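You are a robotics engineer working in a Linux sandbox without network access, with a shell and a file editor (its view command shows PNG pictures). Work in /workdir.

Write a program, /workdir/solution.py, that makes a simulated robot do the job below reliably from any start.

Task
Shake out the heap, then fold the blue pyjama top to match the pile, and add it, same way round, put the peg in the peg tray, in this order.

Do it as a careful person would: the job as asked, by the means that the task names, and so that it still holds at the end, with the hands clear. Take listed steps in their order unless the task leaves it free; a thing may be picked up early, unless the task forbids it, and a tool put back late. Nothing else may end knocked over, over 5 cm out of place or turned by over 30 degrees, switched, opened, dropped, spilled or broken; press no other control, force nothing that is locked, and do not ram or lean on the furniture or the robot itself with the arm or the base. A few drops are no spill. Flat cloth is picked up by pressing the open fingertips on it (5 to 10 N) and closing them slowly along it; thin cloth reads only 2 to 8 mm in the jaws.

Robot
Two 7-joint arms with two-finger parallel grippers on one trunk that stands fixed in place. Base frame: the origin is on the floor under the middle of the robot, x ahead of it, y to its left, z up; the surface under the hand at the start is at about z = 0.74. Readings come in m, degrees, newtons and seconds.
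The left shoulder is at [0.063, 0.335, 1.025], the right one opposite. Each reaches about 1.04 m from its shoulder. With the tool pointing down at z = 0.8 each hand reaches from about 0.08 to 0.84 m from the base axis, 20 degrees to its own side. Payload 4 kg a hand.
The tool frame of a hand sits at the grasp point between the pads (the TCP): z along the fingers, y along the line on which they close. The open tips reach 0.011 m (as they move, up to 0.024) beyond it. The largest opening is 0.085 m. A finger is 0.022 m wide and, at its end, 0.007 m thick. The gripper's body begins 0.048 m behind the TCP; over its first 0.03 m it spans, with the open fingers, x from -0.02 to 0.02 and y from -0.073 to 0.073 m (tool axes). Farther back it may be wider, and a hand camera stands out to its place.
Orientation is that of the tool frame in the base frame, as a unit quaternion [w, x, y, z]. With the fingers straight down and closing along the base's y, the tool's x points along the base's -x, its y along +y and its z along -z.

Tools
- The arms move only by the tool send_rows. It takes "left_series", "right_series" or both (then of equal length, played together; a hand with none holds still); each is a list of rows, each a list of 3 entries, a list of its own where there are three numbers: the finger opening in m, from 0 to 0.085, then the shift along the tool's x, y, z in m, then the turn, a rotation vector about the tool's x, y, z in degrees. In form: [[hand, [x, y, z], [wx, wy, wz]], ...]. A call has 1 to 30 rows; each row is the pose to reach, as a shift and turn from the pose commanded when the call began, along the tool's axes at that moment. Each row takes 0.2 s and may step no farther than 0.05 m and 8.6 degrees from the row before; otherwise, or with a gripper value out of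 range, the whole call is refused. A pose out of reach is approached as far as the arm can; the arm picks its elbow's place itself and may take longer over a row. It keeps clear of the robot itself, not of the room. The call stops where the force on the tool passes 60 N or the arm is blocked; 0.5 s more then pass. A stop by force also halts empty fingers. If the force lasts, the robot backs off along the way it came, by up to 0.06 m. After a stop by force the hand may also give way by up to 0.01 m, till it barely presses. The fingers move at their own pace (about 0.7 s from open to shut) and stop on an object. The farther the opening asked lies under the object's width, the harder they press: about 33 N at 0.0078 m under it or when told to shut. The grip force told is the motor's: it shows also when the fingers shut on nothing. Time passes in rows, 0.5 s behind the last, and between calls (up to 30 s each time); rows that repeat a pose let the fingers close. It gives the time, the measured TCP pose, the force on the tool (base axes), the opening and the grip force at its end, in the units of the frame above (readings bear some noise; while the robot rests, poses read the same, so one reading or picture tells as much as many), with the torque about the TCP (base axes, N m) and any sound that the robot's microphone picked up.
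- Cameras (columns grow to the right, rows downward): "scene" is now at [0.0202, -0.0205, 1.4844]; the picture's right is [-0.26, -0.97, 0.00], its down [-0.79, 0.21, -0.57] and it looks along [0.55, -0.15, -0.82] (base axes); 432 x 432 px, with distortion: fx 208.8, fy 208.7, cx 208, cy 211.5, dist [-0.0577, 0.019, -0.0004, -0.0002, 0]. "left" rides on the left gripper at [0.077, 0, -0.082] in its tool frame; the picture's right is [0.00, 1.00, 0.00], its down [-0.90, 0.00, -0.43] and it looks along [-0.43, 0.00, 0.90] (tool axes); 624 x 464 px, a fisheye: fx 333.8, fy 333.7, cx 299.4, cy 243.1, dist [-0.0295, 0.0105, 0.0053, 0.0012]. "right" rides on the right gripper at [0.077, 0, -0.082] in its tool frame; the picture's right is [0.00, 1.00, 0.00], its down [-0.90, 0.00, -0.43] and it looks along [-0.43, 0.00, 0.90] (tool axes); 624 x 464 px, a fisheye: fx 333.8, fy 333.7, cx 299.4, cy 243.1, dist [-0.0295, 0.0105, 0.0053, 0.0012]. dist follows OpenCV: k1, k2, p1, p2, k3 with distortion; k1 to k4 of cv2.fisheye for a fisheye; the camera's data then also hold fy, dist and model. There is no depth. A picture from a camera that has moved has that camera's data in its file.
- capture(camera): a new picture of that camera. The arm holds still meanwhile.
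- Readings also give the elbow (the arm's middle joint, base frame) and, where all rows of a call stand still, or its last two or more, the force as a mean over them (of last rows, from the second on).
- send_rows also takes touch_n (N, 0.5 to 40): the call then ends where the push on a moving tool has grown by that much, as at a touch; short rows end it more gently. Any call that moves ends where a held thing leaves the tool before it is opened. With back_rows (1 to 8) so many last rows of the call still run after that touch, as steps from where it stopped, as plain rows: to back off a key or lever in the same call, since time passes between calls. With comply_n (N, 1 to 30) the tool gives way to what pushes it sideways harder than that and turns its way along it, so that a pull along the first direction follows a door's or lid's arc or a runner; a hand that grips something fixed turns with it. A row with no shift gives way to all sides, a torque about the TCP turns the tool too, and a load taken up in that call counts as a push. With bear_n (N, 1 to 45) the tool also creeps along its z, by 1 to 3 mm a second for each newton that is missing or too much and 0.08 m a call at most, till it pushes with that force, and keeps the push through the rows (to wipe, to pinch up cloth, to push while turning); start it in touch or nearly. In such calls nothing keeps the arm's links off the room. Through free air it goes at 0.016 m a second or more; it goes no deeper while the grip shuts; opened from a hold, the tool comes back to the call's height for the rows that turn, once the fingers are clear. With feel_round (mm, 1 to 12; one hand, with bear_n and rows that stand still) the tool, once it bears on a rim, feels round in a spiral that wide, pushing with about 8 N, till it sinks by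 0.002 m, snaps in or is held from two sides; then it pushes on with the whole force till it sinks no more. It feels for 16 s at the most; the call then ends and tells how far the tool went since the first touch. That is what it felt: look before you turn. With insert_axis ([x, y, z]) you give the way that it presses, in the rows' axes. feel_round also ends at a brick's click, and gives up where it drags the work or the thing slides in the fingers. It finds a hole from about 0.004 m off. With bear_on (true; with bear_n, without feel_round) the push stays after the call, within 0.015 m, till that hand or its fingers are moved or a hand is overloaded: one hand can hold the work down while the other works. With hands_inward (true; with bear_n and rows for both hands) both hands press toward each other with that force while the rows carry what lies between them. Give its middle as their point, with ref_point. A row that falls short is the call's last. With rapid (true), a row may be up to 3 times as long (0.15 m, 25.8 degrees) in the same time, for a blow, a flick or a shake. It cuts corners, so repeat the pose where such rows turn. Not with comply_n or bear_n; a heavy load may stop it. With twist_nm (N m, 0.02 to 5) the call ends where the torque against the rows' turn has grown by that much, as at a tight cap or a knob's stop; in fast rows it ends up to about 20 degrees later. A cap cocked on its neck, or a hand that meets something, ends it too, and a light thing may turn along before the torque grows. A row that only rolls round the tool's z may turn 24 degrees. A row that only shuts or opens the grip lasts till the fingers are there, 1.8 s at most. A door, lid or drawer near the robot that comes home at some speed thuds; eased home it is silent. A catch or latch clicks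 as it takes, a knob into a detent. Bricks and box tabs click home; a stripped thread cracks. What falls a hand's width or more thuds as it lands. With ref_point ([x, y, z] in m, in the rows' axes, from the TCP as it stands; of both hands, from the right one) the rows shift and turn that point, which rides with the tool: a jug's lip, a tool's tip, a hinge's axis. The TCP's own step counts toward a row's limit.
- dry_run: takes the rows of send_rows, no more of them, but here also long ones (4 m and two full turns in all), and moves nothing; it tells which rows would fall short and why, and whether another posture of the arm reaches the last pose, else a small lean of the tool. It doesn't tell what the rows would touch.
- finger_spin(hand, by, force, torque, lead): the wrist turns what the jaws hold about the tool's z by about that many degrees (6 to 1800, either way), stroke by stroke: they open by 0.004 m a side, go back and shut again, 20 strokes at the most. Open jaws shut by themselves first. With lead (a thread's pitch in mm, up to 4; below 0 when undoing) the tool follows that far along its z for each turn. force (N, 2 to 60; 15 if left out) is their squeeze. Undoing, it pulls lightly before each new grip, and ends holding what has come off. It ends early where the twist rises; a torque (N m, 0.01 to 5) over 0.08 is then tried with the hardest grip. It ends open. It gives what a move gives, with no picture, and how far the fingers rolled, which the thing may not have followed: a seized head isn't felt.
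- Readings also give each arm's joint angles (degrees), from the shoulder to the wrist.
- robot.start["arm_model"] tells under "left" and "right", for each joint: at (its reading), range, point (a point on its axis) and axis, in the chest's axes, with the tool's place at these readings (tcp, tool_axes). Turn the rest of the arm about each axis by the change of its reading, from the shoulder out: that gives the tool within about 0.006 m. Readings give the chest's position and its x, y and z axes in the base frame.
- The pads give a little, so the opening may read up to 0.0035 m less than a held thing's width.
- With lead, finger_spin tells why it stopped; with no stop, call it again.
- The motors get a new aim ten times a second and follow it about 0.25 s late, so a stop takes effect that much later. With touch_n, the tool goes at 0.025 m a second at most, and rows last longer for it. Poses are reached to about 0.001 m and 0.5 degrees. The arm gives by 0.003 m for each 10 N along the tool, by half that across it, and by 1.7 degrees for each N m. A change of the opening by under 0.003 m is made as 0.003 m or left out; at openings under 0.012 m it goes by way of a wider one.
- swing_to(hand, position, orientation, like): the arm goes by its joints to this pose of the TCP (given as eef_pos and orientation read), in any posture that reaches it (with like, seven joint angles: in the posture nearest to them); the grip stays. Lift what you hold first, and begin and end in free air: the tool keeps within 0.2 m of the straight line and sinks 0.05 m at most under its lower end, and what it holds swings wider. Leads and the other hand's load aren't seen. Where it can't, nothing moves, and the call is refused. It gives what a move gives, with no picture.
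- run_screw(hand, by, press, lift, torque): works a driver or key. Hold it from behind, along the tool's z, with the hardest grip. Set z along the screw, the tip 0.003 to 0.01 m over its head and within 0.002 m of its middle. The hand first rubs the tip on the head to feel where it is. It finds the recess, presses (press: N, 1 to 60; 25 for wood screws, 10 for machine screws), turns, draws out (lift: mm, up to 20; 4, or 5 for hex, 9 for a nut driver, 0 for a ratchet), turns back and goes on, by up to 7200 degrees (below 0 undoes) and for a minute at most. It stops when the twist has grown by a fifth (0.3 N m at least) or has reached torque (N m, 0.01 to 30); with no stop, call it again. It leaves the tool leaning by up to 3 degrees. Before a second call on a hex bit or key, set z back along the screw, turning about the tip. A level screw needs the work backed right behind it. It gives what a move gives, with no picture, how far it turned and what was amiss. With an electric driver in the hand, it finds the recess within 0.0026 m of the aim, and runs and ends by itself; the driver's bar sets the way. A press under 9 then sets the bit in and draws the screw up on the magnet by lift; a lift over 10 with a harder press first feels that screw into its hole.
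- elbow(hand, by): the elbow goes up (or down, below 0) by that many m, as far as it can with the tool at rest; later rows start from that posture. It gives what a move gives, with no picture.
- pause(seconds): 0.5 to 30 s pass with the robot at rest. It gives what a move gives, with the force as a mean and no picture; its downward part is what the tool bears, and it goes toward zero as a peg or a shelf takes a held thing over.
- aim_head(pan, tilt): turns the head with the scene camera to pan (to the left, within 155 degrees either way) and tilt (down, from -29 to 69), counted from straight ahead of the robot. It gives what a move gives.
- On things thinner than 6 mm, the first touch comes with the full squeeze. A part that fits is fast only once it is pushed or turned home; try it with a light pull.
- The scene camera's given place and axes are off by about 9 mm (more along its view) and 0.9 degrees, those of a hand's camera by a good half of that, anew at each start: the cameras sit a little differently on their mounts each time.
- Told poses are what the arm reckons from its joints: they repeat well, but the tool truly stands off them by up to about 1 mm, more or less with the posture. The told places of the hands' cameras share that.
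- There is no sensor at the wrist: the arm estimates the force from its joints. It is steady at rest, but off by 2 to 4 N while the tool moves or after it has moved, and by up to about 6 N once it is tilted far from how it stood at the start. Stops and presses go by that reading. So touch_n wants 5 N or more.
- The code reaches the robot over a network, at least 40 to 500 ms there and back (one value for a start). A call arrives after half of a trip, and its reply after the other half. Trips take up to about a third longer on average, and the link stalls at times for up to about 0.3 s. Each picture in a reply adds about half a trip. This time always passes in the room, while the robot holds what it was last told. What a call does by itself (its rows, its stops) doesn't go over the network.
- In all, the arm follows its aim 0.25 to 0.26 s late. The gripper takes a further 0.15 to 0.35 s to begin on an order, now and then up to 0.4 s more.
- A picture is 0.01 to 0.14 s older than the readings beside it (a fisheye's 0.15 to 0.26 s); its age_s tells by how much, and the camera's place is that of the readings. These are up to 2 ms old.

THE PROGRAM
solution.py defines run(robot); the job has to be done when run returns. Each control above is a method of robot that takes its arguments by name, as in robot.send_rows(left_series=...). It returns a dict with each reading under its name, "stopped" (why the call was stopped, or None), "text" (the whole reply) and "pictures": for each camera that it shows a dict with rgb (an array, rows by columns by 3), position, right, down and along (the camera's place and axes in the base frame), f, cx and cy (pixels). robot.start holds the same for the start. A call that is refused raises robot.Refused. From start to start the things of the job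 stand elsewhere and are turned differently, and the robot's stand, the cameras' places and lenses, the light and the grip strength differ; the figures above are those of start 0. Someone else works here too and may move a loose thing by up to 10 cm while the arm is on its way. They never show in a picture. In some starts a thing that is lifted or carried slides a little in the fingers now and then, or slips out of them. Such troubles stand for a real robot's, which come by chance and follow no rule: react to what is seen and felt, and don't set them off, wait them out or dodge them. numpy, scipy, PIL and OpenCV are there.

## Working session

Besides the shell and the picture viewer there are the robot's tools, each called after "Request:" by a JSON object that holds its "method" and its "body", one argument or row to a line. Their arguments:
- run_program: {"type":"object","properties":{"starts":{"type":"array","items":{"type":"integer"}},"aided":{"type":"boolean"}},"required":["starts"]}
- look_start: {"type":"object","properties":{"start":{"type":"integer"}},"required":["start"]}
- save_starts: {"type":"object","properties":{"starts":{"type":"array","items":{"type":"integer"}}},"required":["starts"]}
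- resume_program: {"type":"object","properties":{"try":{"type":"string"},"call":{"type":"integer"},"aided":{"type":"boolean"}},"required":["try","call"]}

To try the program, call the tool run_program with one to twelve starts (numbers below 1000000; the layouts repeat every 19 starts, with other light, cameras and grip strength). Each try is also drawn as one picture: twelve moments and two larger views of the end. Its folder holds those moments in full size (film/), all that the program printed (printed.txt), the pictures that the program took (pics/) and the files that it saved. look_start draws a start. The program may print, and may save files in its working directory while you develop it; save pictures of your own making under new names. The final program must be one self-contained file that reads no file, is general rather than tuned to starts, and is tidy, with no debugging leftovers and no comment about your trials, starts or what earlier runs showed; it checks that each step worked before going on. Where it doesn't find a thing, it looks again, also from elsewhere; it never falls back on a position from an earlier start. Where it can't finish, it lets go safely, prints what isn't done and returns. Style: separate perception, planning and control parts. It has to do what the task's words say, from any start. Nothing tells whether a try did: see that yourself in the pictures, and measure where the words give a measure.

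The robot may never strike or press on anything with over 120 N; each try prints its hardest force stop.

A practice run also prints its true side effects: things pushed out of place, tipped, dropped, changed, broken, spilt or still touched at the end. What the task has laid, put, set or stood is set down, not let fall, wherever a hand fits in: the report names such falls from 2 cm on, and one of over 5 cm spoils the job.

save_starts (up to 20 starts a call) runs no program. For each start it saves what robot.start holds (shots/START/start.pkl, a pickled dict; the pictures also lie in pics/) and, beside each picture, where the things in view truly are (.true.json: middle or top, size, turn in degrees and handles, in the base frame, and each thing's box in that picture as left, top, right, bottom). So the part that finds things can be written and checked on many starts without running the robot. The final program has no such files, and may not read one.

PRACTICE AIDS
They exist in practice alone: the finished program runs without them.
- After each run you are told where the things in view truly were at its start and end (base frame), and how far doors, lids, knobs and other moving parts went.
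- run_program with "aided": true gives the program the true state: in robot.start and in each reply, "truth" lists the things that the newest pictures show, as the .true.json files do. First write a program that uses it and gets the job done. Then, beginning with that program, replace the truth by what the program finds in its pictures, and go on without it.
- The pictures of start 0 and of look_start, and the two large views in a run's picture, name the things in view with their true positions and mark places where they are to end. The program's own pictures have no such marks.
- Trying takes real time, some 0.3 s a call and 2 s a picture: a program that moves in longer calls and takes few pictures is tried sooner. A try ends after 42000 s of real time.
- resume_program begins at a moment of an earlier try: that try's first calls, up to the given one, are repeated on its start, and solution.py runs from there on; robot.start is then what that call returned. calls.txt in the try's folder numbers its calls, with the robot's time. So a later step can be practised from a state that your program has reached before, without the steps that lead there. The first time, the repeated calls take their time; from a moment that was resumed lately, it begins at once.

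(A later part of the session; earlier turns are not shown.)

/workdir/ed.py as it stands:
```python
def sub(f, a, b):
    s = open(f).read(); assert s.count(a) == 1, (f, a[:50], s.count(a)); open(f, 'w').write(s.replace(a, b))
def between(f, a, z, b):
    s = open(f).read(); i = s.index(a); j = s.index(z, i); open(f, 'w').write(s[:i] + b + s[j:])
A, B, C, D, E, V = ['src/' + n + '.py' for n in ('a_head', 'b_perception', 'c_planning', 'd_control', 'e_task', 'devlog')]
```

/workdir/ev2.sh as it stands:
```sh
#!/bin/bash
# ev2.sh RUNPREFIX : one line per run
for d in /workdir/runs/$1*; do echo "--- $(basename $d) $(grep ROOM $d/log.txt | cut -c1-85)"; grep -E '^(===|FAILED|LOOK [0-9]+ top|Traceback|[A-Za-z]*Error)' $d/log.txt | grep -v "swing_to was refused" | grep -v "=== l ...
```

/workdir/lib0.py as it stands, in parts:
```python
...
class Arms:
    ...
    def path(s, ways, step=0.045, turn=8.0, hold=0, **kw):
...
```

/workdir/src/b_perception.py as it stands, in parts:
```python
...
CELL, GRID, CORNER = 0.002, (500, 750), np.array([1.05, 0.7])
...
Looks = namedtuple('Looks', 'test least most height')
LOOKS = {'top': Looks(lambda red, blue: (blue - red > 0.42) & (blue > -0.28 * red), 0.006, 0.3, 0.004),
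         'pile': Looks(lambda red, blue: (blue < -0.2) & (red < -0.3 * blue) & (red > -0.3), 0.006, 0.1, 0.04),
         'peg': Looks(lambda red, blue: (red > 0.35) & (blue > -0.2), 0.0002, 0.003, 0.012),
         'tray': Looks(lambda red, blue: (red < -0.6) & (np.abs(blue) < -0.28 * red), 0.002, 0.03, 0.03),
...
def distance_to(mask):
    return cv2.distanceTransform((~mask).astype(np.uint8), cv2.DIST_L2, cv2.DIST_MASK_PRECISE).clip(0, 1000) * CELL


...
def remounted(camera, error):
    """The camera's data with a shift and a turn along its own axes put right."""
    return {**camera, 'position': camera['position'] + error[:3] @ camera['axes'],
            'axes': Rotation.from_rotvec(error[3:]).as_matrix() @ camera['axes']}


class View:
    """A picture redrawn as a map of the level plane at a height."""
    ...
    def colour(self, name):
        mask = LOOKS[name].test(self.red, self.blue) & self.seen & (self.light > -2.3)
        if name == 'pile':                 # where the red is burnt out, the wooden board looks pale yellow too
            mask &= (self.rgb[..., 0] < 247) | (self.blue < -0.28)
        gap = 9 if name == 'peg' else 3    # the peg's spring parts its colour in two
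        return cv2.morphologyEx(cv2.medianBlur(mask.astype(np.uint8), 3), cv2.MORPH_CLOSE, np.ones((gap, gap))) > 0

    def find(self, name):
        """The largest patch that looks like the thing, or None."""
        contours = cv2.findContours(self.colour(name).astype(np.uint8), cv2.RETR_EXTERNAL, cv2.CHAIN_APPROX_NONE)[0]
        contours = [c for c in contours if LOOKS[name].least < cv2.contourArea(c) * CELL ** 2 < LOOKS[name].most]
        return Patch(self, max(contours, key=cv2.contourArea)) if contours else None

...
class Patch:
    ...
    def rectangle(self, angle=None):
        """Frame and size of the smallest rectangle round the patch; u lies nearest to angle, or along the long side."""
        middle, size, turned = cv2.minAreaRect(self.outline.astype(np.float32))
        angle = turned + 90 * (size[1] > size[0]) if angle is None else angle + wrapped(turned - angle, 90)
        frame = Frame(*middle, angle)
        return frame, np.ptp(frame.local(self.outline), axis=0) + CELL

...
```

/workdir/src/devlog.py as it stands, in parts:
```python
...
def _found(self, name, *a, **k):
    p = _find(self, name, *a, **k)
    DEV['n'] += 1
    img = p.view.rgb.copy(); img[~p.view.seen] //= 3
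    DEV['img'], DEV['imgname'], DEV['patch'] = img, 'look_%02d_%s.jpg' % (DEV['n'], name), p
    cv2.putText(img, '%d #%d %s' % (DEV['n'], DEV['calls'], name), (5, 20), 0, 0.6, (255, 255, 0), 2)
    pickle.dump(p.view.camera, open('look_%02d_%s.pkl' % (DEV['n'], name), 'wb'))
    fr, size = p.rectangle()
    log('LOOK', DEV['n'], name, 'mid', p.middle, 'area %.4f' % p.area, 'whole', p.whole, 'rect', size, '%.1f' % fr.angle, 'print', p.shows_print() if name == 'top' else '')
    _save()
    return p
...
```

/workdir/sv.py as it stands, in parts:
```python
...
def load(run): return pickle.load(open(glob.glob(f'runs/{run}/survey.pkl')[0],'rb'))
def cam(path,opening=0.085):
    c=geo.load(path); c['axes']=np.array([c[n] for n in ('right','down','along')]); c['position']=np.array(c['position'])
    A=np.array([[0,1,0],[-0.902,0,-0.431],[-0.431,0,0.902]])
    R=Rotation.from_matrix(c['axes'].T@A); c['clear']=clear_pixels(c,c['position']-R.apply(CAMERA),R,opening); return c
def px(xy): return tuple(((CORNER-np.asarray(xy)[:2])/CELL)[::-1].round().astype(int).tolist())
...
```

```bash
cd /workdir && ./ev2.sh 033; cat t16.py t6.py cams.py looks.py big2.py; ls runs/033_start79 runs/033_start79/pics | head -80
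```

```text
--- 033_start70 ROOM edge 0.190 lane 0.10 -4 pile [ 0.415 -0.277] 16.6 [0.228 0.189] 0.051 err {'left
survey@0 3 4 tip@82 5 ends@119 6 shoulders@182 7 side@240 8 hem@297 9 fold@343 10 11 12 add_to_pile@520 14 move_peg@587 
--- 033_start71 ROOM edge 0.191 lane 0.13 -2 pile [ 0.378 -0.235] 15.7 [0.227 0.189] 0.049 err {'left
survey@0 3 4 tip@82 5 ends@114 6 shoulders@180 7 side@243 8 <the arms cannot reach there> shoulders@309 <the left hand lost its hold> 9 tip@376 10 ends@415 11 shoulders@477 12 side@557 13 shoulders@626 14 hem@688 15 fold@743 16 17 18 add_to_pile@919 20 move_peg@990 
--- 033_start72 ROOM edge 0.293 lane 0.06 0 pile [ 0.534 -0.296] 20.4 [0.223 0.186] 0.057 err {'left'
survey@0 3 4 tip@88 5 ends@123 6 shoulders@199 7 side@261 <the right hand lost its hold> 8 tip@330 9 ends@367 10 tip@432 11 ends@467 12 hem@530 13 hem@588 14 fold@640 15 16 <the arms cannot reach there> 
--- 033_start73 ROOM edge 0.191 lane 0.04 0 pile [ 0.353 -0.347] 0.0 [0.228 0.188] 0.048 err {'left':
survey@0 3 4 tip@84 5 tip@129 6 ends@169 7 hem@232 8 hem@283 9 shoulders@327 10 hem@402 11 fold@439 12 13 14 add_to_pile@612 16 <the packet does not lie neatly on the pile> 
--- 033_start74 ROOM edge 0.290 lane 0.18 -2 pile [ 0.474 -0.181] 15.2 [0.227 0.188] 0.049 err {'left
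survey@0 3 4 tip@85 5 ends@120 6 hem@182 7 side@222 8 <the arms cannot reach there> shoulders@296 9 hem@363 10 fold@420 11 12 <the arms cannot reach there> 
--- 033_start75 ROOM edge 0.191 lane 0.11 0 pile [ 0.407 -0.226] 29.2 [0.227 0.189] 0.056 err {'left'
survey@0 3 4 tip@86 5 ends@120 6 hem@190 7 side@248 8 <the arms cannot reach there> shoulders@314 9 hem@383 10 fold@448 11 12 13 add_to_pile@622 15 move_peg@690 
--- 033_start76 ROOM edge 0.190 lane 0.05 -10 pile [ 0.369 -0.324] 2.4 [0.231 0.191] 0.047 err {'left
survey@0 3 4 tip@82 5 ends@113 6 tip@173 7 ends@207 8 hem@261 9 side@321 10 shoulders@375 11 hem@435 12 fold@494 13 14 15 add_to_pile@646 17 move_peg@718 
--- 033_start78 ROOM edge 0.190 lane 0.15 -8 pile [ 0.41  -0.208] 8.8 [0.228 0.189] 0.051 err {'left'
survey@0 3 4 tip@80 5 ends@122 6 shoulders@188 <the left hand lost its hold> 7 tip@254 8 ends@293 <the hands were stopped with their load> 9 tip@366 10 ends@398 <the right hand lost its hold> 11 shoulders@482 12 hem@548 13 fold@586 14 15 16 add_to_pile@767 18 move_peg@836 
--- 033_start79 ROOM edge 0.191 lane 0.09 0 pile [ 0.419 -0.245] 12.1 [0.203 0.178] 0.078 err {'left'
survey@0 3 4 tip@89 5 ends@131 <the right hand lost its hold> 6 tip@202 7 tip@234 8 ends@269 9 hem@340 <the left hand lost its hold> <the cloth could not be picked up> 10 shoulders@414 11 side@480 12 shoulders@526 13 hem@594 14 fold@635 15 16 17 add_to_pile@822 19 <the packet does not lie neatly on the pile> 
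--- 033_start83 ROOM edge 0.189 lane 0.07 0 pile [ 0.429 -0.279] -3.6 [0.186 0.162] 0.104 err {'left'
survey@0 3 4 tip@82 5 ends@119 6 hem@170 7 hem@226 8 shoulders@282 9 fold@356 10 11 12 <the packet is not square> 
--- 033_start85 ROOM edge 0.191 lane 0.10 -6 pile [ 0.371 -0.248] -10.6 [0.226 0.188] 0.050 err {'lef
survey@0 3 4 tip@83 5 ends@117 6 <the arms cannot reach there> side@174 7 hem@244 8 fold@295 9 10 11 <the packet is not square> 
--- 033_start88 ROOM edge 0.190 lane 0.12 -2 pile [ 0.389 -0.207] 11.6 [0.228 0.19 ] 0.048 err {'left
survey@0 3 4 tip@91 5 ends@123 <the right hand lost its hold> 6 tip@179 7 ends@214 8 <the arms cannot reach there> tip@271 9 ends@329 10 side@403 11 <the arms cannot reach there> tip@467 12 ends@505 13 tip@577 14 tip@610 15 ends@642 16 hem@702 17 side@740 <the top never lay flat> 
"""pile readings against the truth"""
from sv import *
import t12,os
ims=[]
for d in sorted(glob.glob('runs/02[5-9]*')+glob.glob('runs/0[3-9]*')):
    if not os.path.exists(d+'/room.pkl'): continue
    r=pickle.load(open(d+'/room.pkl','rb')); T=t12.truth(int(d.split('start')[1])%19)
    for f in sorted(glob.glob(d+'/look_*_pile.pkl'))[1:]:
        v=View(pickle.load(open(f,'rb')),r['pileh']); p=read_pile(v.find('pile'))
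        b=T['linen board']; ring=(p.patch.distance>0.014)&(p.patch.distance<0.022); core=p.patch.distance<-0.02
        print(f[5:],p.size,'off',((p.frame.origin-b['centre'][:2])*1000).round(),'%.1f'%wrapped(p.frame.angle-b['yaw'],90),'h %.3f'%p.height,
          'pile',np.median(v.rgb[core],0),np.percentile(v.red[core]/-v.blue[core],[50,98]).round(2),'board',np.median(v.rgb[ring],0),np.percentile(v.red[ring]/-v.blue[ring],[5,50]).round(2))
        if len(sys.argv)>1 and any(a in f for a in sys.argv[1:]):
            im=v.rgb.copy()
            for q in p.patch.outline[::2]: im[px(q)[::-1]]=(255,0,0)
            c=px(p.frame.origin); ims.append(cv2.resize(im[c[1]-100:c[1]+100,c[0]-100:c[0]+100,::-1],None,fx=2.5,fy=2.5))
print(b, [t for n,t in T.items() if 'pile' in n or 'folded' in n])
if ims: cv2.imwrite('view/a.png',np.hstack(ims))
from sv import *
import data
def room_of(run):
    r = pickle.load(open(glob.glob('runs/' + run + '*/room.pkl')[0], 'rb'))
    room = Room(r['edge'], r['others'] < 0.001, read_pile(View(r['pilecam'], r['pileh']).find('pile'))); room.edge = r['edge']
    return Planner({h: Arm(r['start'], h) for h in HANDS}, room)
if __name__ == '__main__':
  pl = room_of(sys.argv[1])
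  for name, c, T in data.states(sys.argv[1:], old='old' in sys.argv):
    top = View(c, 0.004).find('top')
    if not top or top.area < 0.07: continue
    lie = Lie(top); out = []
    for h in open_edges(pl.room, lie):
        ways = {'hem': ways_by_hem}.get(h.kind, ways_by_two_points)(pl.room, top, h)
        out.append('%s t%.0f %s' % (h.kind, turn_to_face(h.points), ['%.1f' % pl.cheapest(w)[0] for w in ways]))
    print(name, 'up' if top.shows_print() else 'down', 'fit %.2f' % fit_body(top, lie.frame)[1], [[int(1000 * lie.corner(n, s)[1]) for s in (1, -1)] for n in CORNERS], *out)
import sys,cv2,numpy as np,glob
run=sys.argv[1]; ims=[]
for n in sys.argv[2:]:
    f=glob.glob(f'runs/{run}/pics/{n}_*.png')[0]; im=cv2.imread(f)
    c=np.zeros((464,624,3),np.uint8); c[:im.shape[0],:im.shape[1]]=im; cv2.putText(c,f.split('/')[-1],(5,20),0,0.7,(0,0,255),2); ims.append(c)
while len(ims)%3: ims.append(ims[0]*0)
cv2.imwrite('view/a.png',np.vstack([np.hstack(ims[i:i+3]) for i in range(0,len(ims),3)]))
"""looks.py RUNDIR... [first last]: contact sheet of annotated looks -> view/a.png"""
import sys, glob, cv2, numpy as np
dirs = [a for a in sys.argv[1:] if not a.lstrip('-').isdigit()]
nums = [int(a) for a in sys.argv[1:] if a.lstrip('-').isdigit()]
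ims = []
for d in dirs:
    for dd in sorted(glob.glob('runs/' + d + '*')):
        fs = sorted(glob.glob(dd + '/look_*.jpg'), key=lambda f: int(f.split('look_')[1].split('_')[0]))
        if nums:
            fs = fs[nums[0]:] if nums[0] < 0 else [f for f in fs if nums[0] <= int(f.split('look_')[1].split('_')[0]) <= nums[-1]]
        else:
            fs = [f for f in fs if 'top' in f][2:]
        for f in fs:
            im = cv2.imread(f)
            head = im[:52, :260].copy()
            im = im[70:470, 130:660].copy()
            m = (head[..., 1] > 200) & (head[..., 2] > 200) & (head[..., 0] < 90)
            im[:52, :260][m] = (0, 0, 255)
            cv2.putText(im, dd[5:], (5, 390), 0, 0.6, (0, 0, 255), 2)
            ims.append(im)
cols = 4 if len(ims) > 6 else 3 if len(ims) > 2 else len(ims)
while len(ims) % cols: ims.append(ims[0] * 0)
sheet = np.vstack([np.hstack(ims[i:i + cols]) for i in range(0, len(ims), cols)])
s = min(1, 1600 / sheet.shape[1])
cv2.imwrite('view/a.png', cv2.resize(sheet, None, fx=s, fy=s, interpolation=cv2.INTER_AREA))
print(len(ims), sheet.shape)
"""big2.py RUN:n[:h] ...: enlarged looks -> view/a.png"""
import sys, glob, cv2, numpy as np, pickle, sv
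from big import fine, truth_of
ims = []
for a in sys.argv[1:]:
    run, n, *h = a.split(':'); n = int(n); h = float(h[0]) if h else 0.006
    d = glob.glob('runs/' + run)[0]
    cam = pickle.load(open(glob.glob(d + '/look_%02d_*.pkl' % n)[0], 'rb'))
    p = sv.View(cam, h).find('top'); mid = (p.outline.min(0) + p.outline.max(0)) / 2
    cell = 0.001 if p.area > 0.045 else 0.0006
    im = np.ascontiguousarray(fine(cam, mid, cell, h=h)[..., ::-1]); im = np.clip((im.astype(float) - 40) * 1.35, 0, 255).astype(np.uint8)
    t = truth_of(d, n)
    if t:
        for c, name in zip(t['own_corners'] + [t['neck']], ['H', 'H', 's', 's', 'n']):
            q = tuple(int(v) for v in (260 - (np.array(c[:2]) - mid) / cell)[::-1]); cv2.circle(im, q, 3, (0, 0, 255), -1); cv2.putText(im, '%s%d' % (name, round((c[2] - 0.74) * 1000)), (q[0] + 4, q[1] - 4), 0, 0.45, (0, 0, 200), 1)
    cv2.putText(im, a, (5, 20), 0, 0.7, (0, 0, 255), 2); ims.append(im)
while len(ims) % 3 and len(ims) > 3: ims.append(ims[0] * 0)
cv2.imwrite('view/a.png', np.vstack([np.hstack(ims[i:i + 3]) for i in range(0, len(ims), 3)]))
runs/033_start79:
calls.txt
film
film.png
log.txt
look_01_pile.jpg
look_01_pile.pkl
look_02_pile.jpg
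look_02_pile.pkl
look_03_top.jpg
look_03_top.pkl
look_04_top.jpg
look_04_top.pkl
look_05_top.jpg
look_05_top.pkl
look_06_top.jpg
look_06_top.pkl
look_07_top.jpg
look_07_top.pkl
look_08_top.jpg
look_08_top.pkl
look_09_top.jpg
look_09_top.pkl
look_10_top.jpg
look_10_top.pkl
look_11_top.jpg
look_11_top.pkl
look_12_top.jpg
look_12_top.pkl
look_13_top.jpg
look_13_top.pkl
look_14_top.jpg
look_14_top.pkl
look_15_top.jpg
look_15_top.pkl
look_16_top.jpg
look_16_top.pkl
look_17_top.jpg
look_17_top.pkl
look_18_pile.jpg
look_18_pile.pkl
look_19_top.jpg
look_19_top.pkl
pics
printed.txt
room.pkl
solution.py

runs/033_start79/pics:
000_left.json
000_left.png
000_right.json
000_right.png
000_scene.json
000_scene.png
004_right.json
004_right.png
006_right.json
006_right.png
009_right.json
009_right.png
012_right.json
012_right.png
015_right.json
015_right.png
017_right.json
017_right.png
021_left.json
021_left.png
024_left.json
024_left.png
026_left.json
026_left.png
029_left.json
029_left.png
032_left.json
032_left.png
034_left.json
034_left.png
053_left.json
```

```bash
cd /workdir && cat sv.py data.py; cat runs/033_start79/pics/006_right.json; ls runs/033_start83/pics | head -20; ls -d runs/*/pics | wc -l; ls -d runs/*/pics
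```

```text
import pickle,sys,glob,cv2,json,numpy as np,geo
exec(''.join(open(f).read() for f in sorted(glob.glob('src/[a-c]_*.py'))))
np.set_printoptions(precision=3, suppress=True, linewidth=200, legacy='1.25')
def load(run): return pickle.load(open(glob.glob(f'runs/{run}/survey.pkl')[0],'rb'))
def cam(path,opening=0.085):
    c=geo.load(path); c['axes']=np.array([c[n] for n in ('right','down','along')]); c['position']=np.array(c['position'])
    A=np.array([[0,1,0],[-0.902,0,-0.431],[-0.431,0,0.902]])
    R=Rotation.from_matrix(c['axes'].T@A); c['clear']=clear_pixels(c,c['position']-R.apply(CAMERA),R,opening); return c
def px(xy): return tuple(((CORNER-np.asarray(xy)[:2])/CELL)[::-1].round().astype(int).tolist())
def lefts(pat): return [f for f in sorted(glob.glob(f'runs/{pat}/pics/*_left.png')) if '000_' not in f and geo.load(f)['position'][2]>1.25]
import sv, glob, pickle, json, numpy as np
from big import truth_of
def states(pats=('018_',), old=False):
    for pat in pats:
        for d in sorted(glob.glob('runs/' + pat + '*')):
            for f in sorted(glob.glob(d + '/look_*_top.pkl')):
                n = int(f.split('look_')[1].split('_')[0])
                if n > 5: yield d[5:].replace('start', '') + ':%d' % n, pickle.load(open(f, 'rb')), truth_of(d, n)
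    if old:
        for f in sv.lefts('00[6-9]*') + sv.lefts('01[0-3]*'):
            yield f[5:].replace('/pics/', ':').replace('_left.png', '').replace('start', ''), sv.cam(f), None
{"position": [0.3517, -0.2437, 1.1893], "right": [0.996, -0.0008, 0.0895], "down": [-0.023, -0.9687, 0.2471], "along": [0.0866, -0.2481, -0.9649], "f": 333.8, "cx": 299.4, "cy": 243.1, "fy": 333.7, "dist": [-0.0295, 0.0105, 0.0053, 0.0012], "model": "fisheye", "age_s": 0.205}000_left.json
000_left.png
000_right.json
000_right.png
000_scene.json
000_scene.png
004_right.json
004_right.png
006_right.json
006_right.png
008_right.json
008_right.png
011_right.json
011_right.png
014_right.json
014_right.png
016_right.json
016_right.png
020_left.json
020_left.png
28
runs/028_start52/pics
runs/028_start54/pics
runs/028_start55/pics
runs/028_start56/pics
runs/028_start58/pics
runs/028_start59/pics
runs/028_start61/pics
runs/028_start62/pics
runs/028_start63/pics
runs/028_start66/pics
runs/028_start68/pics
runs/028_start69/pics
runs/029_start63/pics
runs/030_start63/pics
runs/031_start63/pics
runs/032_start63/pics
runs/033_start70/pics
runs/033_start71/pics
runs/033_start72/pics
runs/033_start73/pics
runs/033_start74/pics
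runs/033_start75/pics
runs/033_start76/pics
runs/033_start78/pics
runs/033_start79/pics
runs/033_start83/pics
runs/033_start85/pics
runs/033_start88/pics
```

```bash
cd /workdir && python3 - <<'E'
import cv2, numpy as np, glob
rows=[]
for r in ('033_start79','033_start83'):
    fs=sorted(glob.glob(f'runs/{r}/pics/*_right.png'))[2:5]
    rows.append(np.hstack([cv2.imread(f) for f in fs])); print(fs)
cv2.imwrite('view/a.png',np.vstack(rows))
E
```

```text
['runs/033_start79/pics/006_right.png', 'runs/033_start79/pics/009_right.png', 'runs/033_start79/pics/012_right.png']
['runs/033_start83/pics/006_right.png', 'runs/033_start83/pics/008_right.png', 'runs/033_start83/pics/011_right.png']
```

View /workdir/view/a.png

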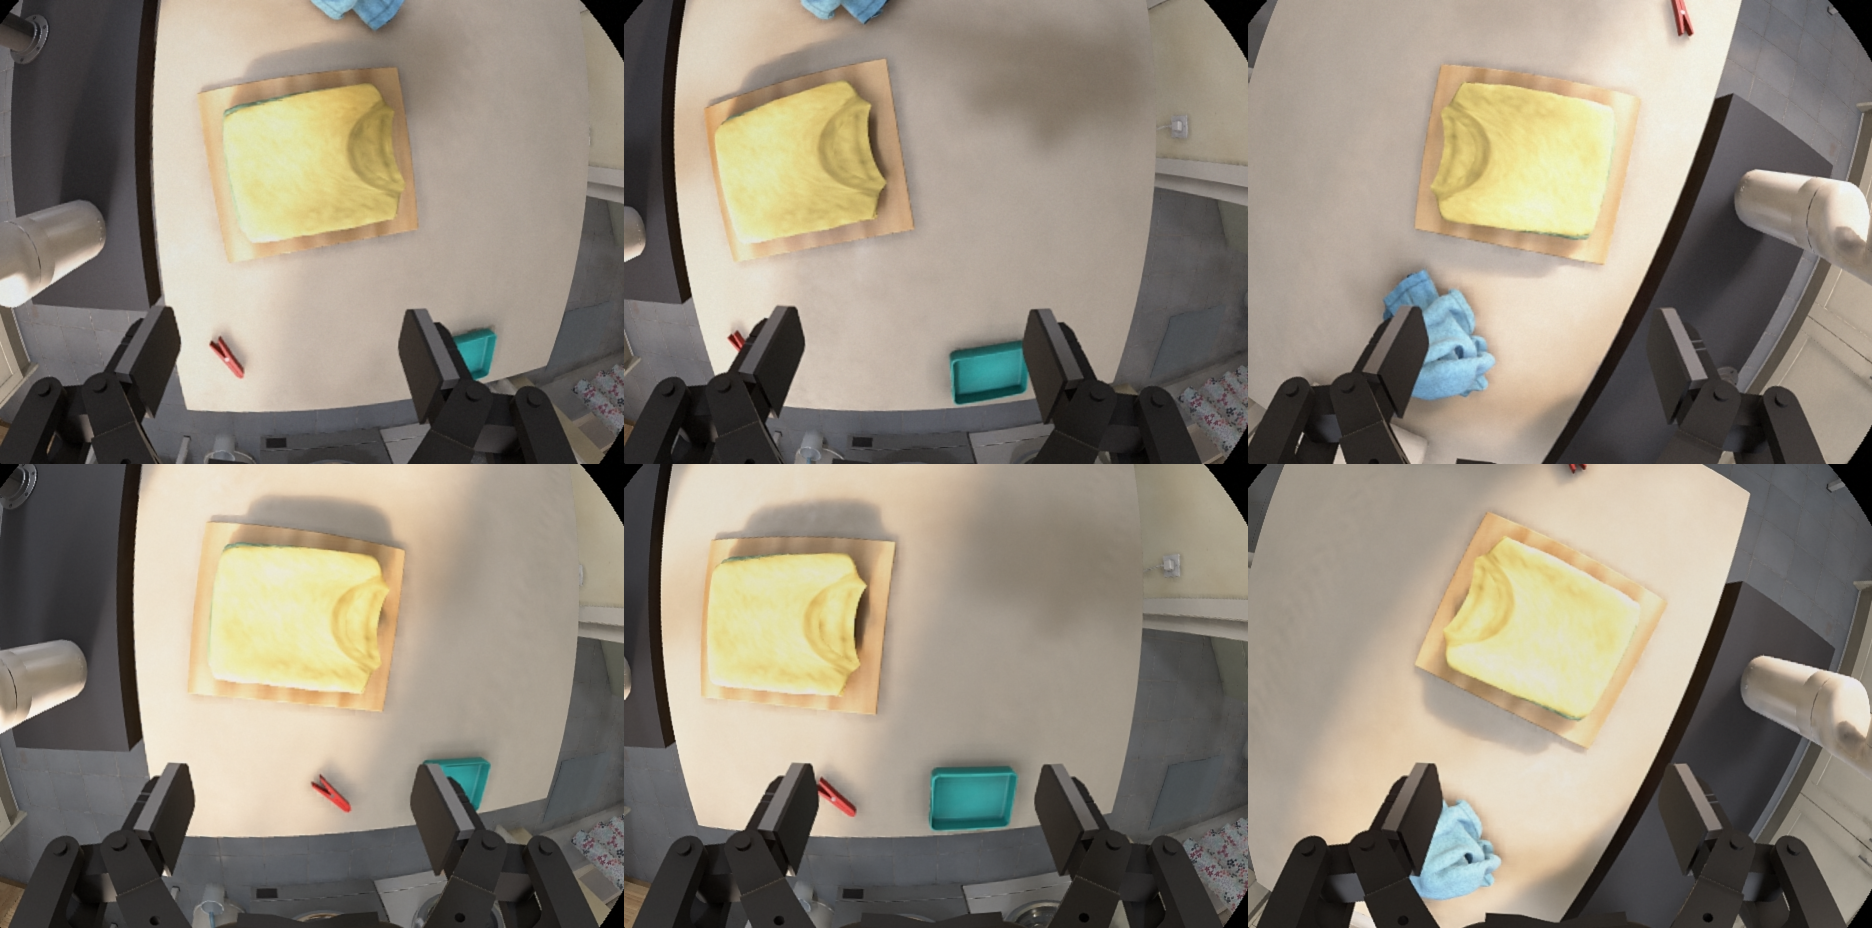

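```bash
cd /workdir && cat > t24.py <<'E'
"""pile masks in the survey pictures"""
from sv import *
import os
def survey_cams(d):
    fs=[f for f in sorted(glob.glob(d+'/pics/*_right.png'))[1:] if int(f.split('/')[-1][:3])<22]
    m=pickle.load(open(d+'/room.pkl','rb'))['mount']['right']
    return [remounted(cam(f),m) for f in fs[-5:]]
if __name__=='__main__':
    rows=[]
    for r in sys.argv[1:]:
        ims=[]
        for c in survey_cams('runs/'+r):
            v=View(c,0.04); p=v.find('pile'); im=v.rgb.copy()
            for q in p.outline: im[px(q)[::-1]]=(255,0,0)
            if not ims: o=px(p.middle)
            cut=lambda a: cv2.resize(a[o[1]-95:o[1]+95,o[0]-95:o[0]+95],None,fx=2,fy=2)
            g=lambda a,lo,hi: np.repeat(((a-lo)/(hi-lo)*255).clip(0,255).astype(np.uint8)[...,None],3,2)
            ims.append(np.vstack([cut(im[...,::-1]),cut(g(v.blue,-0.6,0.1)),cut(g(v.red,-0.1,0.2))]))
        rows.append(np.hstack(ims))
    cv2.imwrite('view/a.png',np.vstack(rows))
E
python3 t24.py 033_start83
```

```text
(no output)
```

View /workdir/view/a.png

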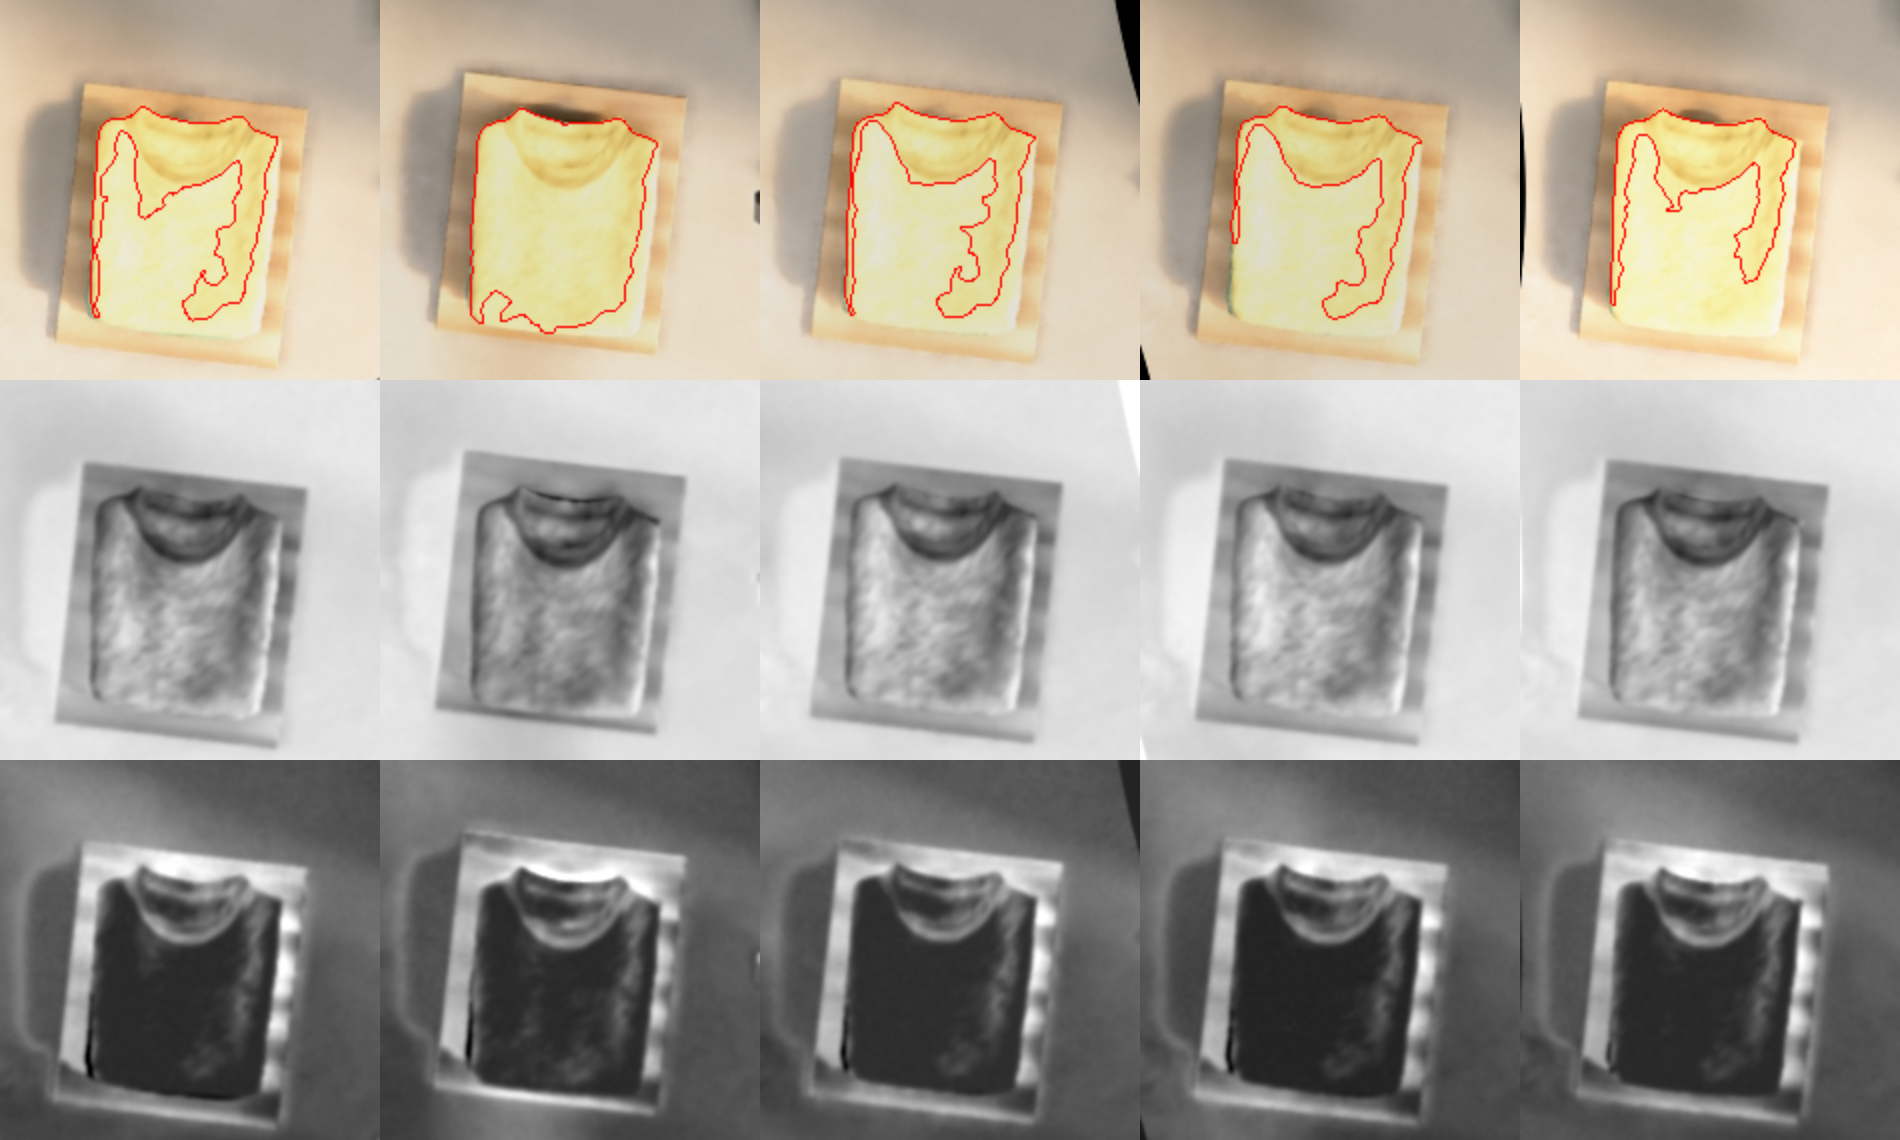

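```bash
cd /workdir && cat > /tmp/q.py <<'E'
import sys; sys.path.insert(0,'/workdir')
from t24 import *
for r in ('033_start83','033_start79','033_start72','033_start75'):
  for c in survey_cams('runs/'+r):
    v=View(c,0.04); y=ndimage.binary_fill_holes((v.blue<-0.13)&v.seen); p=v.find('pile')
    lab,n=ndimage.label(y); y=lab==lab[px(p.points[len(p.points)//2])[::-1]]
    g=v.rgb[y].astype(int); b=g[g[:,0]>=247]
    print(r,'area %.4f'%(y.sum()*CELL**2),'pile %.4f'%p.area,'max',g.max(0),'burnt',len(b),'green hist',np.histogram(b[:,1],[0,235,240,244,246,248,250,252,254,256])[0], 'table burnt',((v.rgb[...,1]>=250)&~y&v.seen).sum())
E
python3 /tmp/q.py; python3 t24.py 033_start72 033_start75; python3 -c "
import cv2; a=cv2.imread('/workdir/view/a.png'); import numpy as np; cv2.imwrite('/workdir/view/a.png',np.vstack([a[:380],a[760:1520],a[1900:]]))"
```

```text
033_start83 area 0.0386 pile 0.0172 max [242 237 200] burnt 0 green hist [0 0 0 0 0 0 0 0 0] table burnt 0
033_start83 area 0.0511 pile 0.0331 max [238 229 194] burnt 0 green hist [0 0 0 0 0 0 0 0 0] table burnt 0
033_start83 area 0.0384 pile 0.0156 max [233 227 192] burnt 0 green hist [0 0 0 0 0 0 0 0 0] table burnt 0
033_start83 area 0.0356 pile 0.0141 max [229 222 174] burnt 0 green hist [0 0 0 0 0 0 0 0 0] table burnt 0
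033_start83 area 0.0378 pile 0.0145 max [254 247 207] burnt 1362 green hist [355 246 513 241   7   0   0   0   0] table burnt 0
033_start79 area 0.0547 pile 0.0314 max [231 232 195] burnt 0 green hist [0 0 0 0 0 0 0 0 0] table burnt 0
033_start79 area 0.0534 pile 0.0365 max [235 233 189] burnt 0 green hist [0 0 0 0 0 0 0 0 0] table burnt 0
033_start79 area 0.0540 pile 0.0299 max [245 245 214] burnt 0 green hist [0 0 0 0 0 0 0 0 0] table burnt 0
033_start79 area 0.0551 pile 0.0302 max [233 233 200] burnt 0 green hist [0 0 0 0 0 0 0 0 0] table burnt 0
033_start79 area 0.0528 pile 0.0308 max [239 239 206] burnt 0 green hist [0 0 0 0 0 0 0 0 0] table burnt 0
033_start72 area 0.0531 pile 0.0373 max [255 255 214] burnt 7243 green hist [ 866  218  216  138  184  173  221  345 4882] table burnt 6798
033_start72 area 0.0529 pile 0.0381 max [249 238 184] burnt 22 green hist [ 0 22  0  0  0  0  0  0  0] table burnt 0
033_start72 area 0.0541 pile 0.0381 max [251 241 188] burnt 269 green hist [ 21 244   4   0   0   0   0   0   0] table burnt 0
033_start72 area 0.0541 pile 0.0381 max [255 255 199] burnt 7313 green hist [ 553  594  902  617  701  756  771  683 1736] table burnt 4
033_start72 area 0.0532 pile 0.0376 max [255 255 207] burnt 7002 green hist [ 651  343  435  312  493  538  664  853 2713] table burnt 83
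033_start75 area 0.0593 pile 0.0394 max [255 225 149] burnt 320 green hist [320   0   0   0   0   0   0   0   0] table burnt 0
033_start75 area 0.0559 pile 0.0390 max [243 215 146] burnt 0 green hist [0 0 0 0 0 0 0 0 0] table burnt 0
033_start75 area 0.0569 pile 0.0393 max [247 220 146] burnt 3 green hist [3 0 0 0 0 0 0 0 0] table burnt 0
033_start75 area 0.0592 pile 0.0394 max [255 237 159] burnt 5353 green hist [5338   15    0    0    0    0    0    0    0] table burnt 0
033_start75 area 0.0562 pile 0.0390 max [240 212 138] burnt 0 green hist [0 0 0 0 0 0 0 0 0] table burnt 0
```

View /workdir/view/a.png

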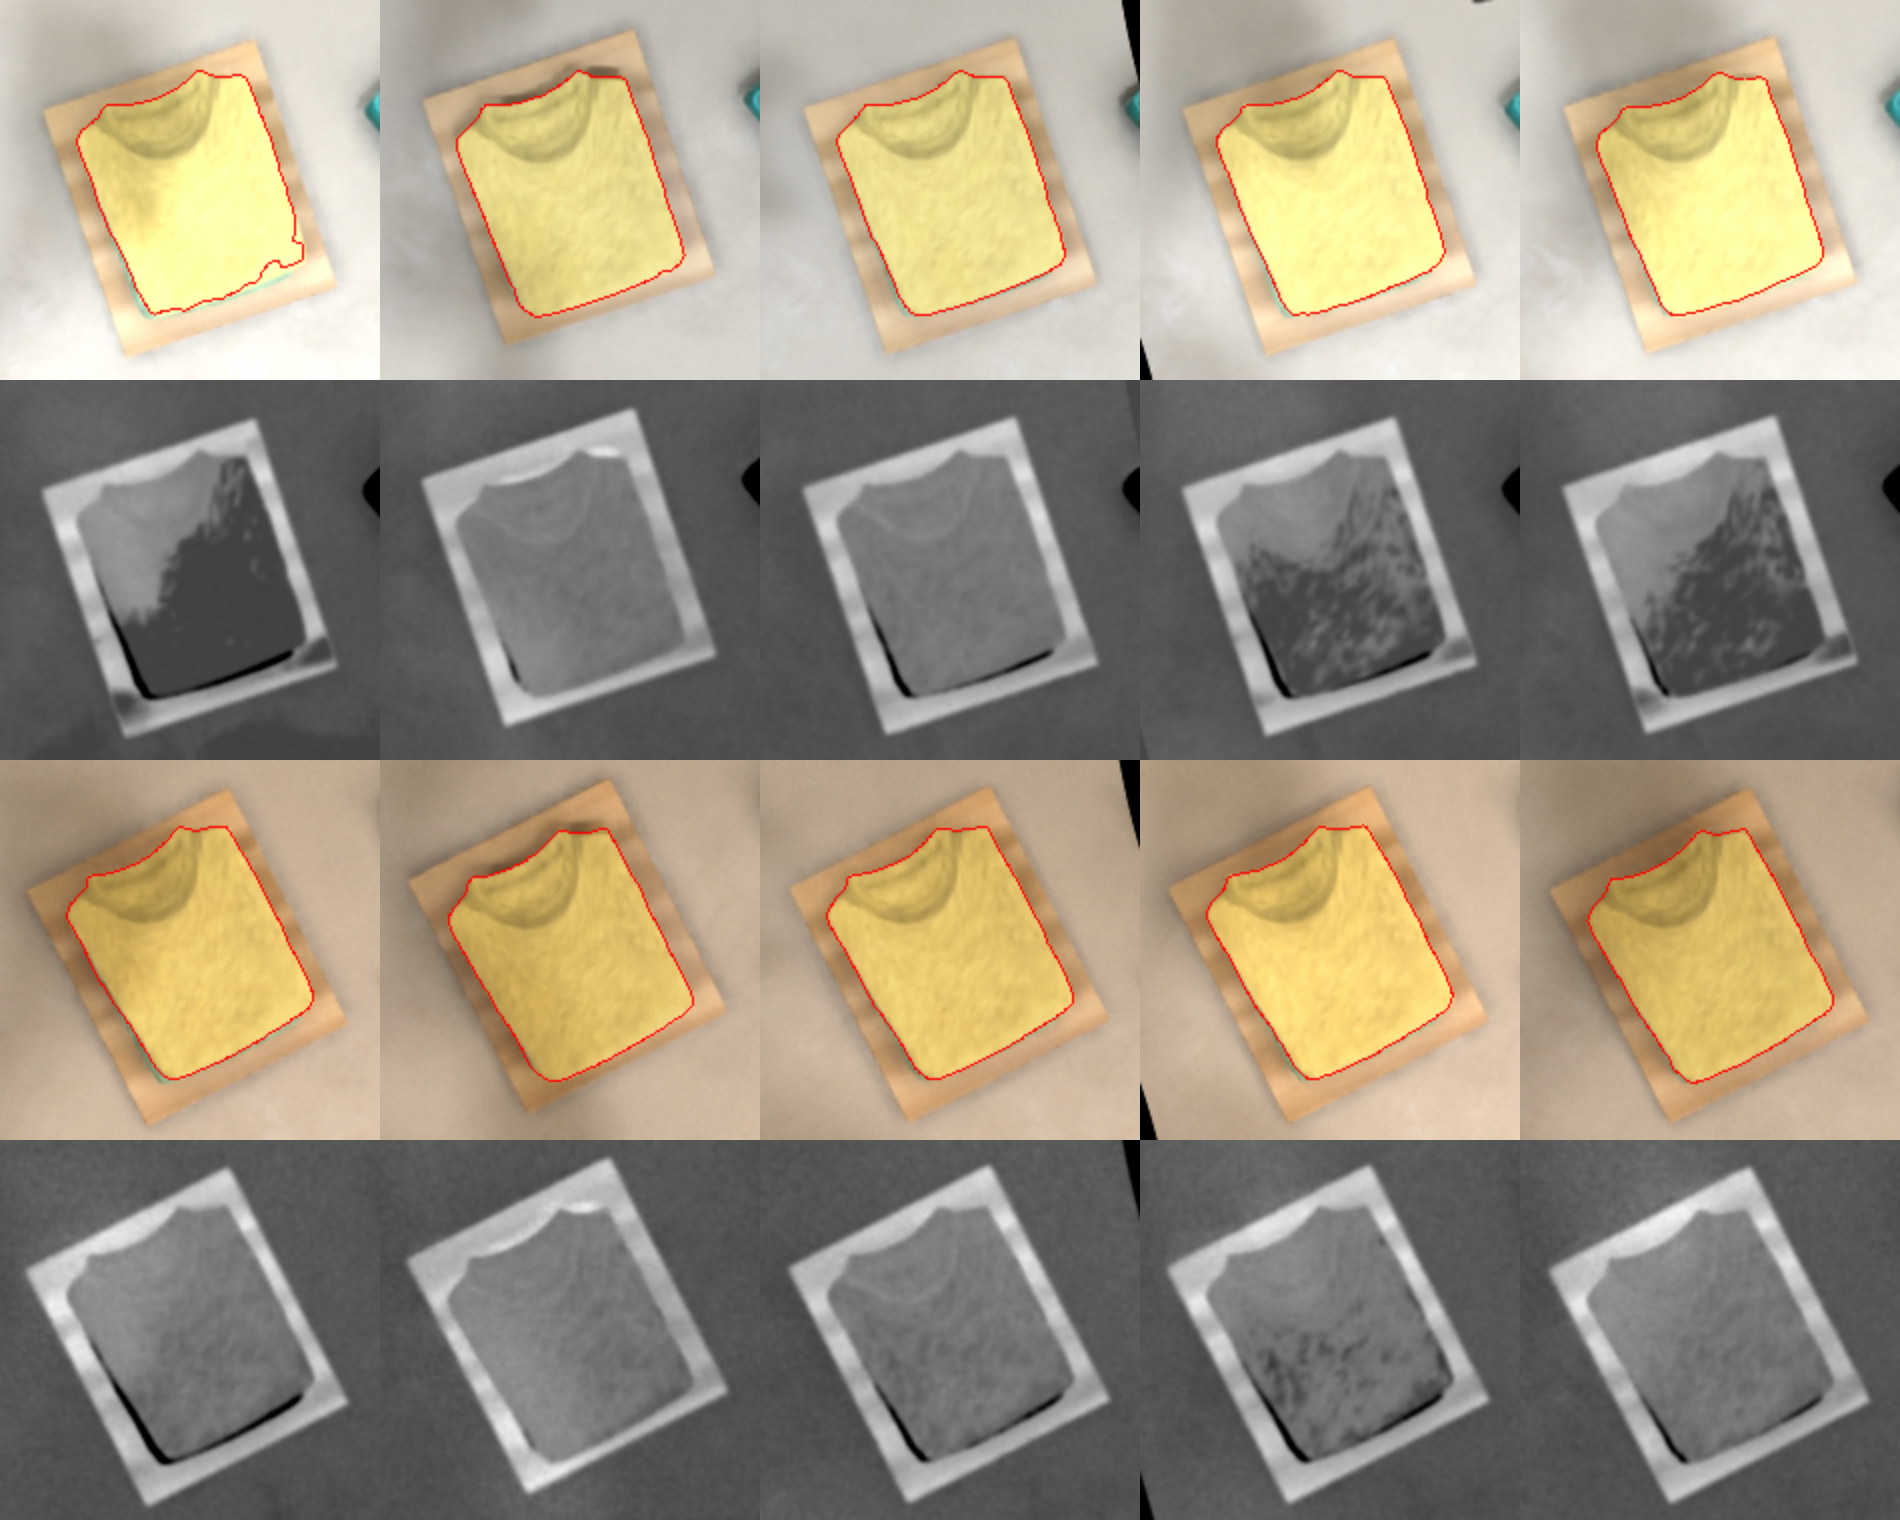

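```bash
cd /workdir && cp -r src old/src_033 && python3 - <<'E'
from ed import *
sub(B, """        if name == 'pile':                 # where the red is burnt out, the wooden board looks pale yellow too
            mask &= (self.rgb[..., 0] < 247) | (self.blue < -0.28)
""", "")
sub(B, """         'pile': Looks(lambda red, blue: (blue < -0.2) & (red < -0.3 * blue) & (red > -0.3), 0.006, 0.1, 0.04),
""", """         'pile': Looks(lambda red, blue: (blue < -0.22) & (red < -0.25 * blue) & (red > -0.3), 0.015, 0.1, 0.04),
         'board': Looks(lambda red, blue: (red > 0.04) & (red > -0.38 * blue), 0.015, 0.1, 0.008),
""")
sub(B, """    def find(self, name):
        \"\"\"The largest patch that looks like the thing, or None.\"\"\"
        contours = cv2.findContours(self.colour(name).astype(np.uint8), cv2.RETR_EXTERNAL, cv2.CHAIN_APPROX_NONE)[0]
""", """    def pile_mask(self):
        \"\"\"Sunlight bleaches parts of the pile and of its board, so both are grown from their colours till they meet.\"\"\"
        pile, board = (distance_to(~self.colour(name)) > 0.005 for name in ('pile', 'board'))
        seeds = np.where(pile, 1, 2 * (board | (distance_to(pile) > 0.15))).astype(np.int32)
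        relief = np.dstack([200 + 100 * self.light, 100 + 400 * self.red, 200 + 50 * self.blue]).clip(0, 255).astype(np.uint8)
        return (cv2.watershed(relief, seeds) == 1) & self.seen

    def find(self, name):
        \"\"\"The largest patch that looks like the thing, or None.\"\"\"
        mask = self.pile_mask() if name == 'pile' else self.colour(name)
        contours = cv2.findContours(mask.astype(np.uint8), cv2.RETR_EXTERNAL, cv2.CHAIN_APPROX_NONE)[0]
""")
E
cat > t25.py <<'E'
"""pile rectangles in all saved pile views, worst ones drawn"""
from t24 import *
import t12
items=[]
for d in sorted(glob.glob('runs/0*')):
    cs=[(f[5:-9],pickle.load(open(f,'rb'))) for f in sorted(glob.glob(d+'/look_*_pile.pkl'))]
    if os.path.exists(d+'/pics') and os.path.exists(d+'/room.pkl'): cs+=[(d[5:]+':s%d'%i,c) for i,c in enumerate(survey_cams(d)[:4])]
    for n,c in cs:
        v=View(c,0.04); p=v.find('pile')
        if not p: print(n,'NONE'); continue
        if not p.whole: continue
        fr,size=p.rectangle(); im=v.rgb.copy()
        for q in p.outline: im[px(q)[::-1]]=(255,0,0)
        o=px(p.middle); im=cv2.resize(np.pad(im,((100,100),(100,100),(0,0)))[o[1]+10:o[1]+190,o[0]+10:o[0]+190,::-1],None,fx=1.5,fy=1.5)
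        cv2.putText(im,n.replace('start','').replace('look_',''),(3,14),0,0.45,(0,0,255),1)
        items.append((n,size,p.area/size.prod(),im))
S=np.array([i[1] for i in items]); F=np.array([i[2] for i in items])
print(len(S),np.percentile(S,[0,2,50,98,100],axis=0).T,np.percentile(F,[0,2,50,98,100]))
bad=np.argsort(-(np.abs(S[:,0]/S[:,1]/np.median(S[:,0]/S[:,1])-1)+np.abs(F-np.median(F))))[:24]
ims=[items[i][3] for i in bad]
cv2.imwrite('view/a.png',np.vstack([np.hstack(ims[i:i+6]) for i in range(0,24,6)]))
E
time python3 t25.py
```

```text
217 [[0.217 0.218 0.223 0.232 0.241]
 [0.178 0.18  0.182 0.193 0.229]] [0.756 0.855 0.917 0.926 0.929]
real	0m12.235s
user	0m12.222s
sys	0m1.578s
```

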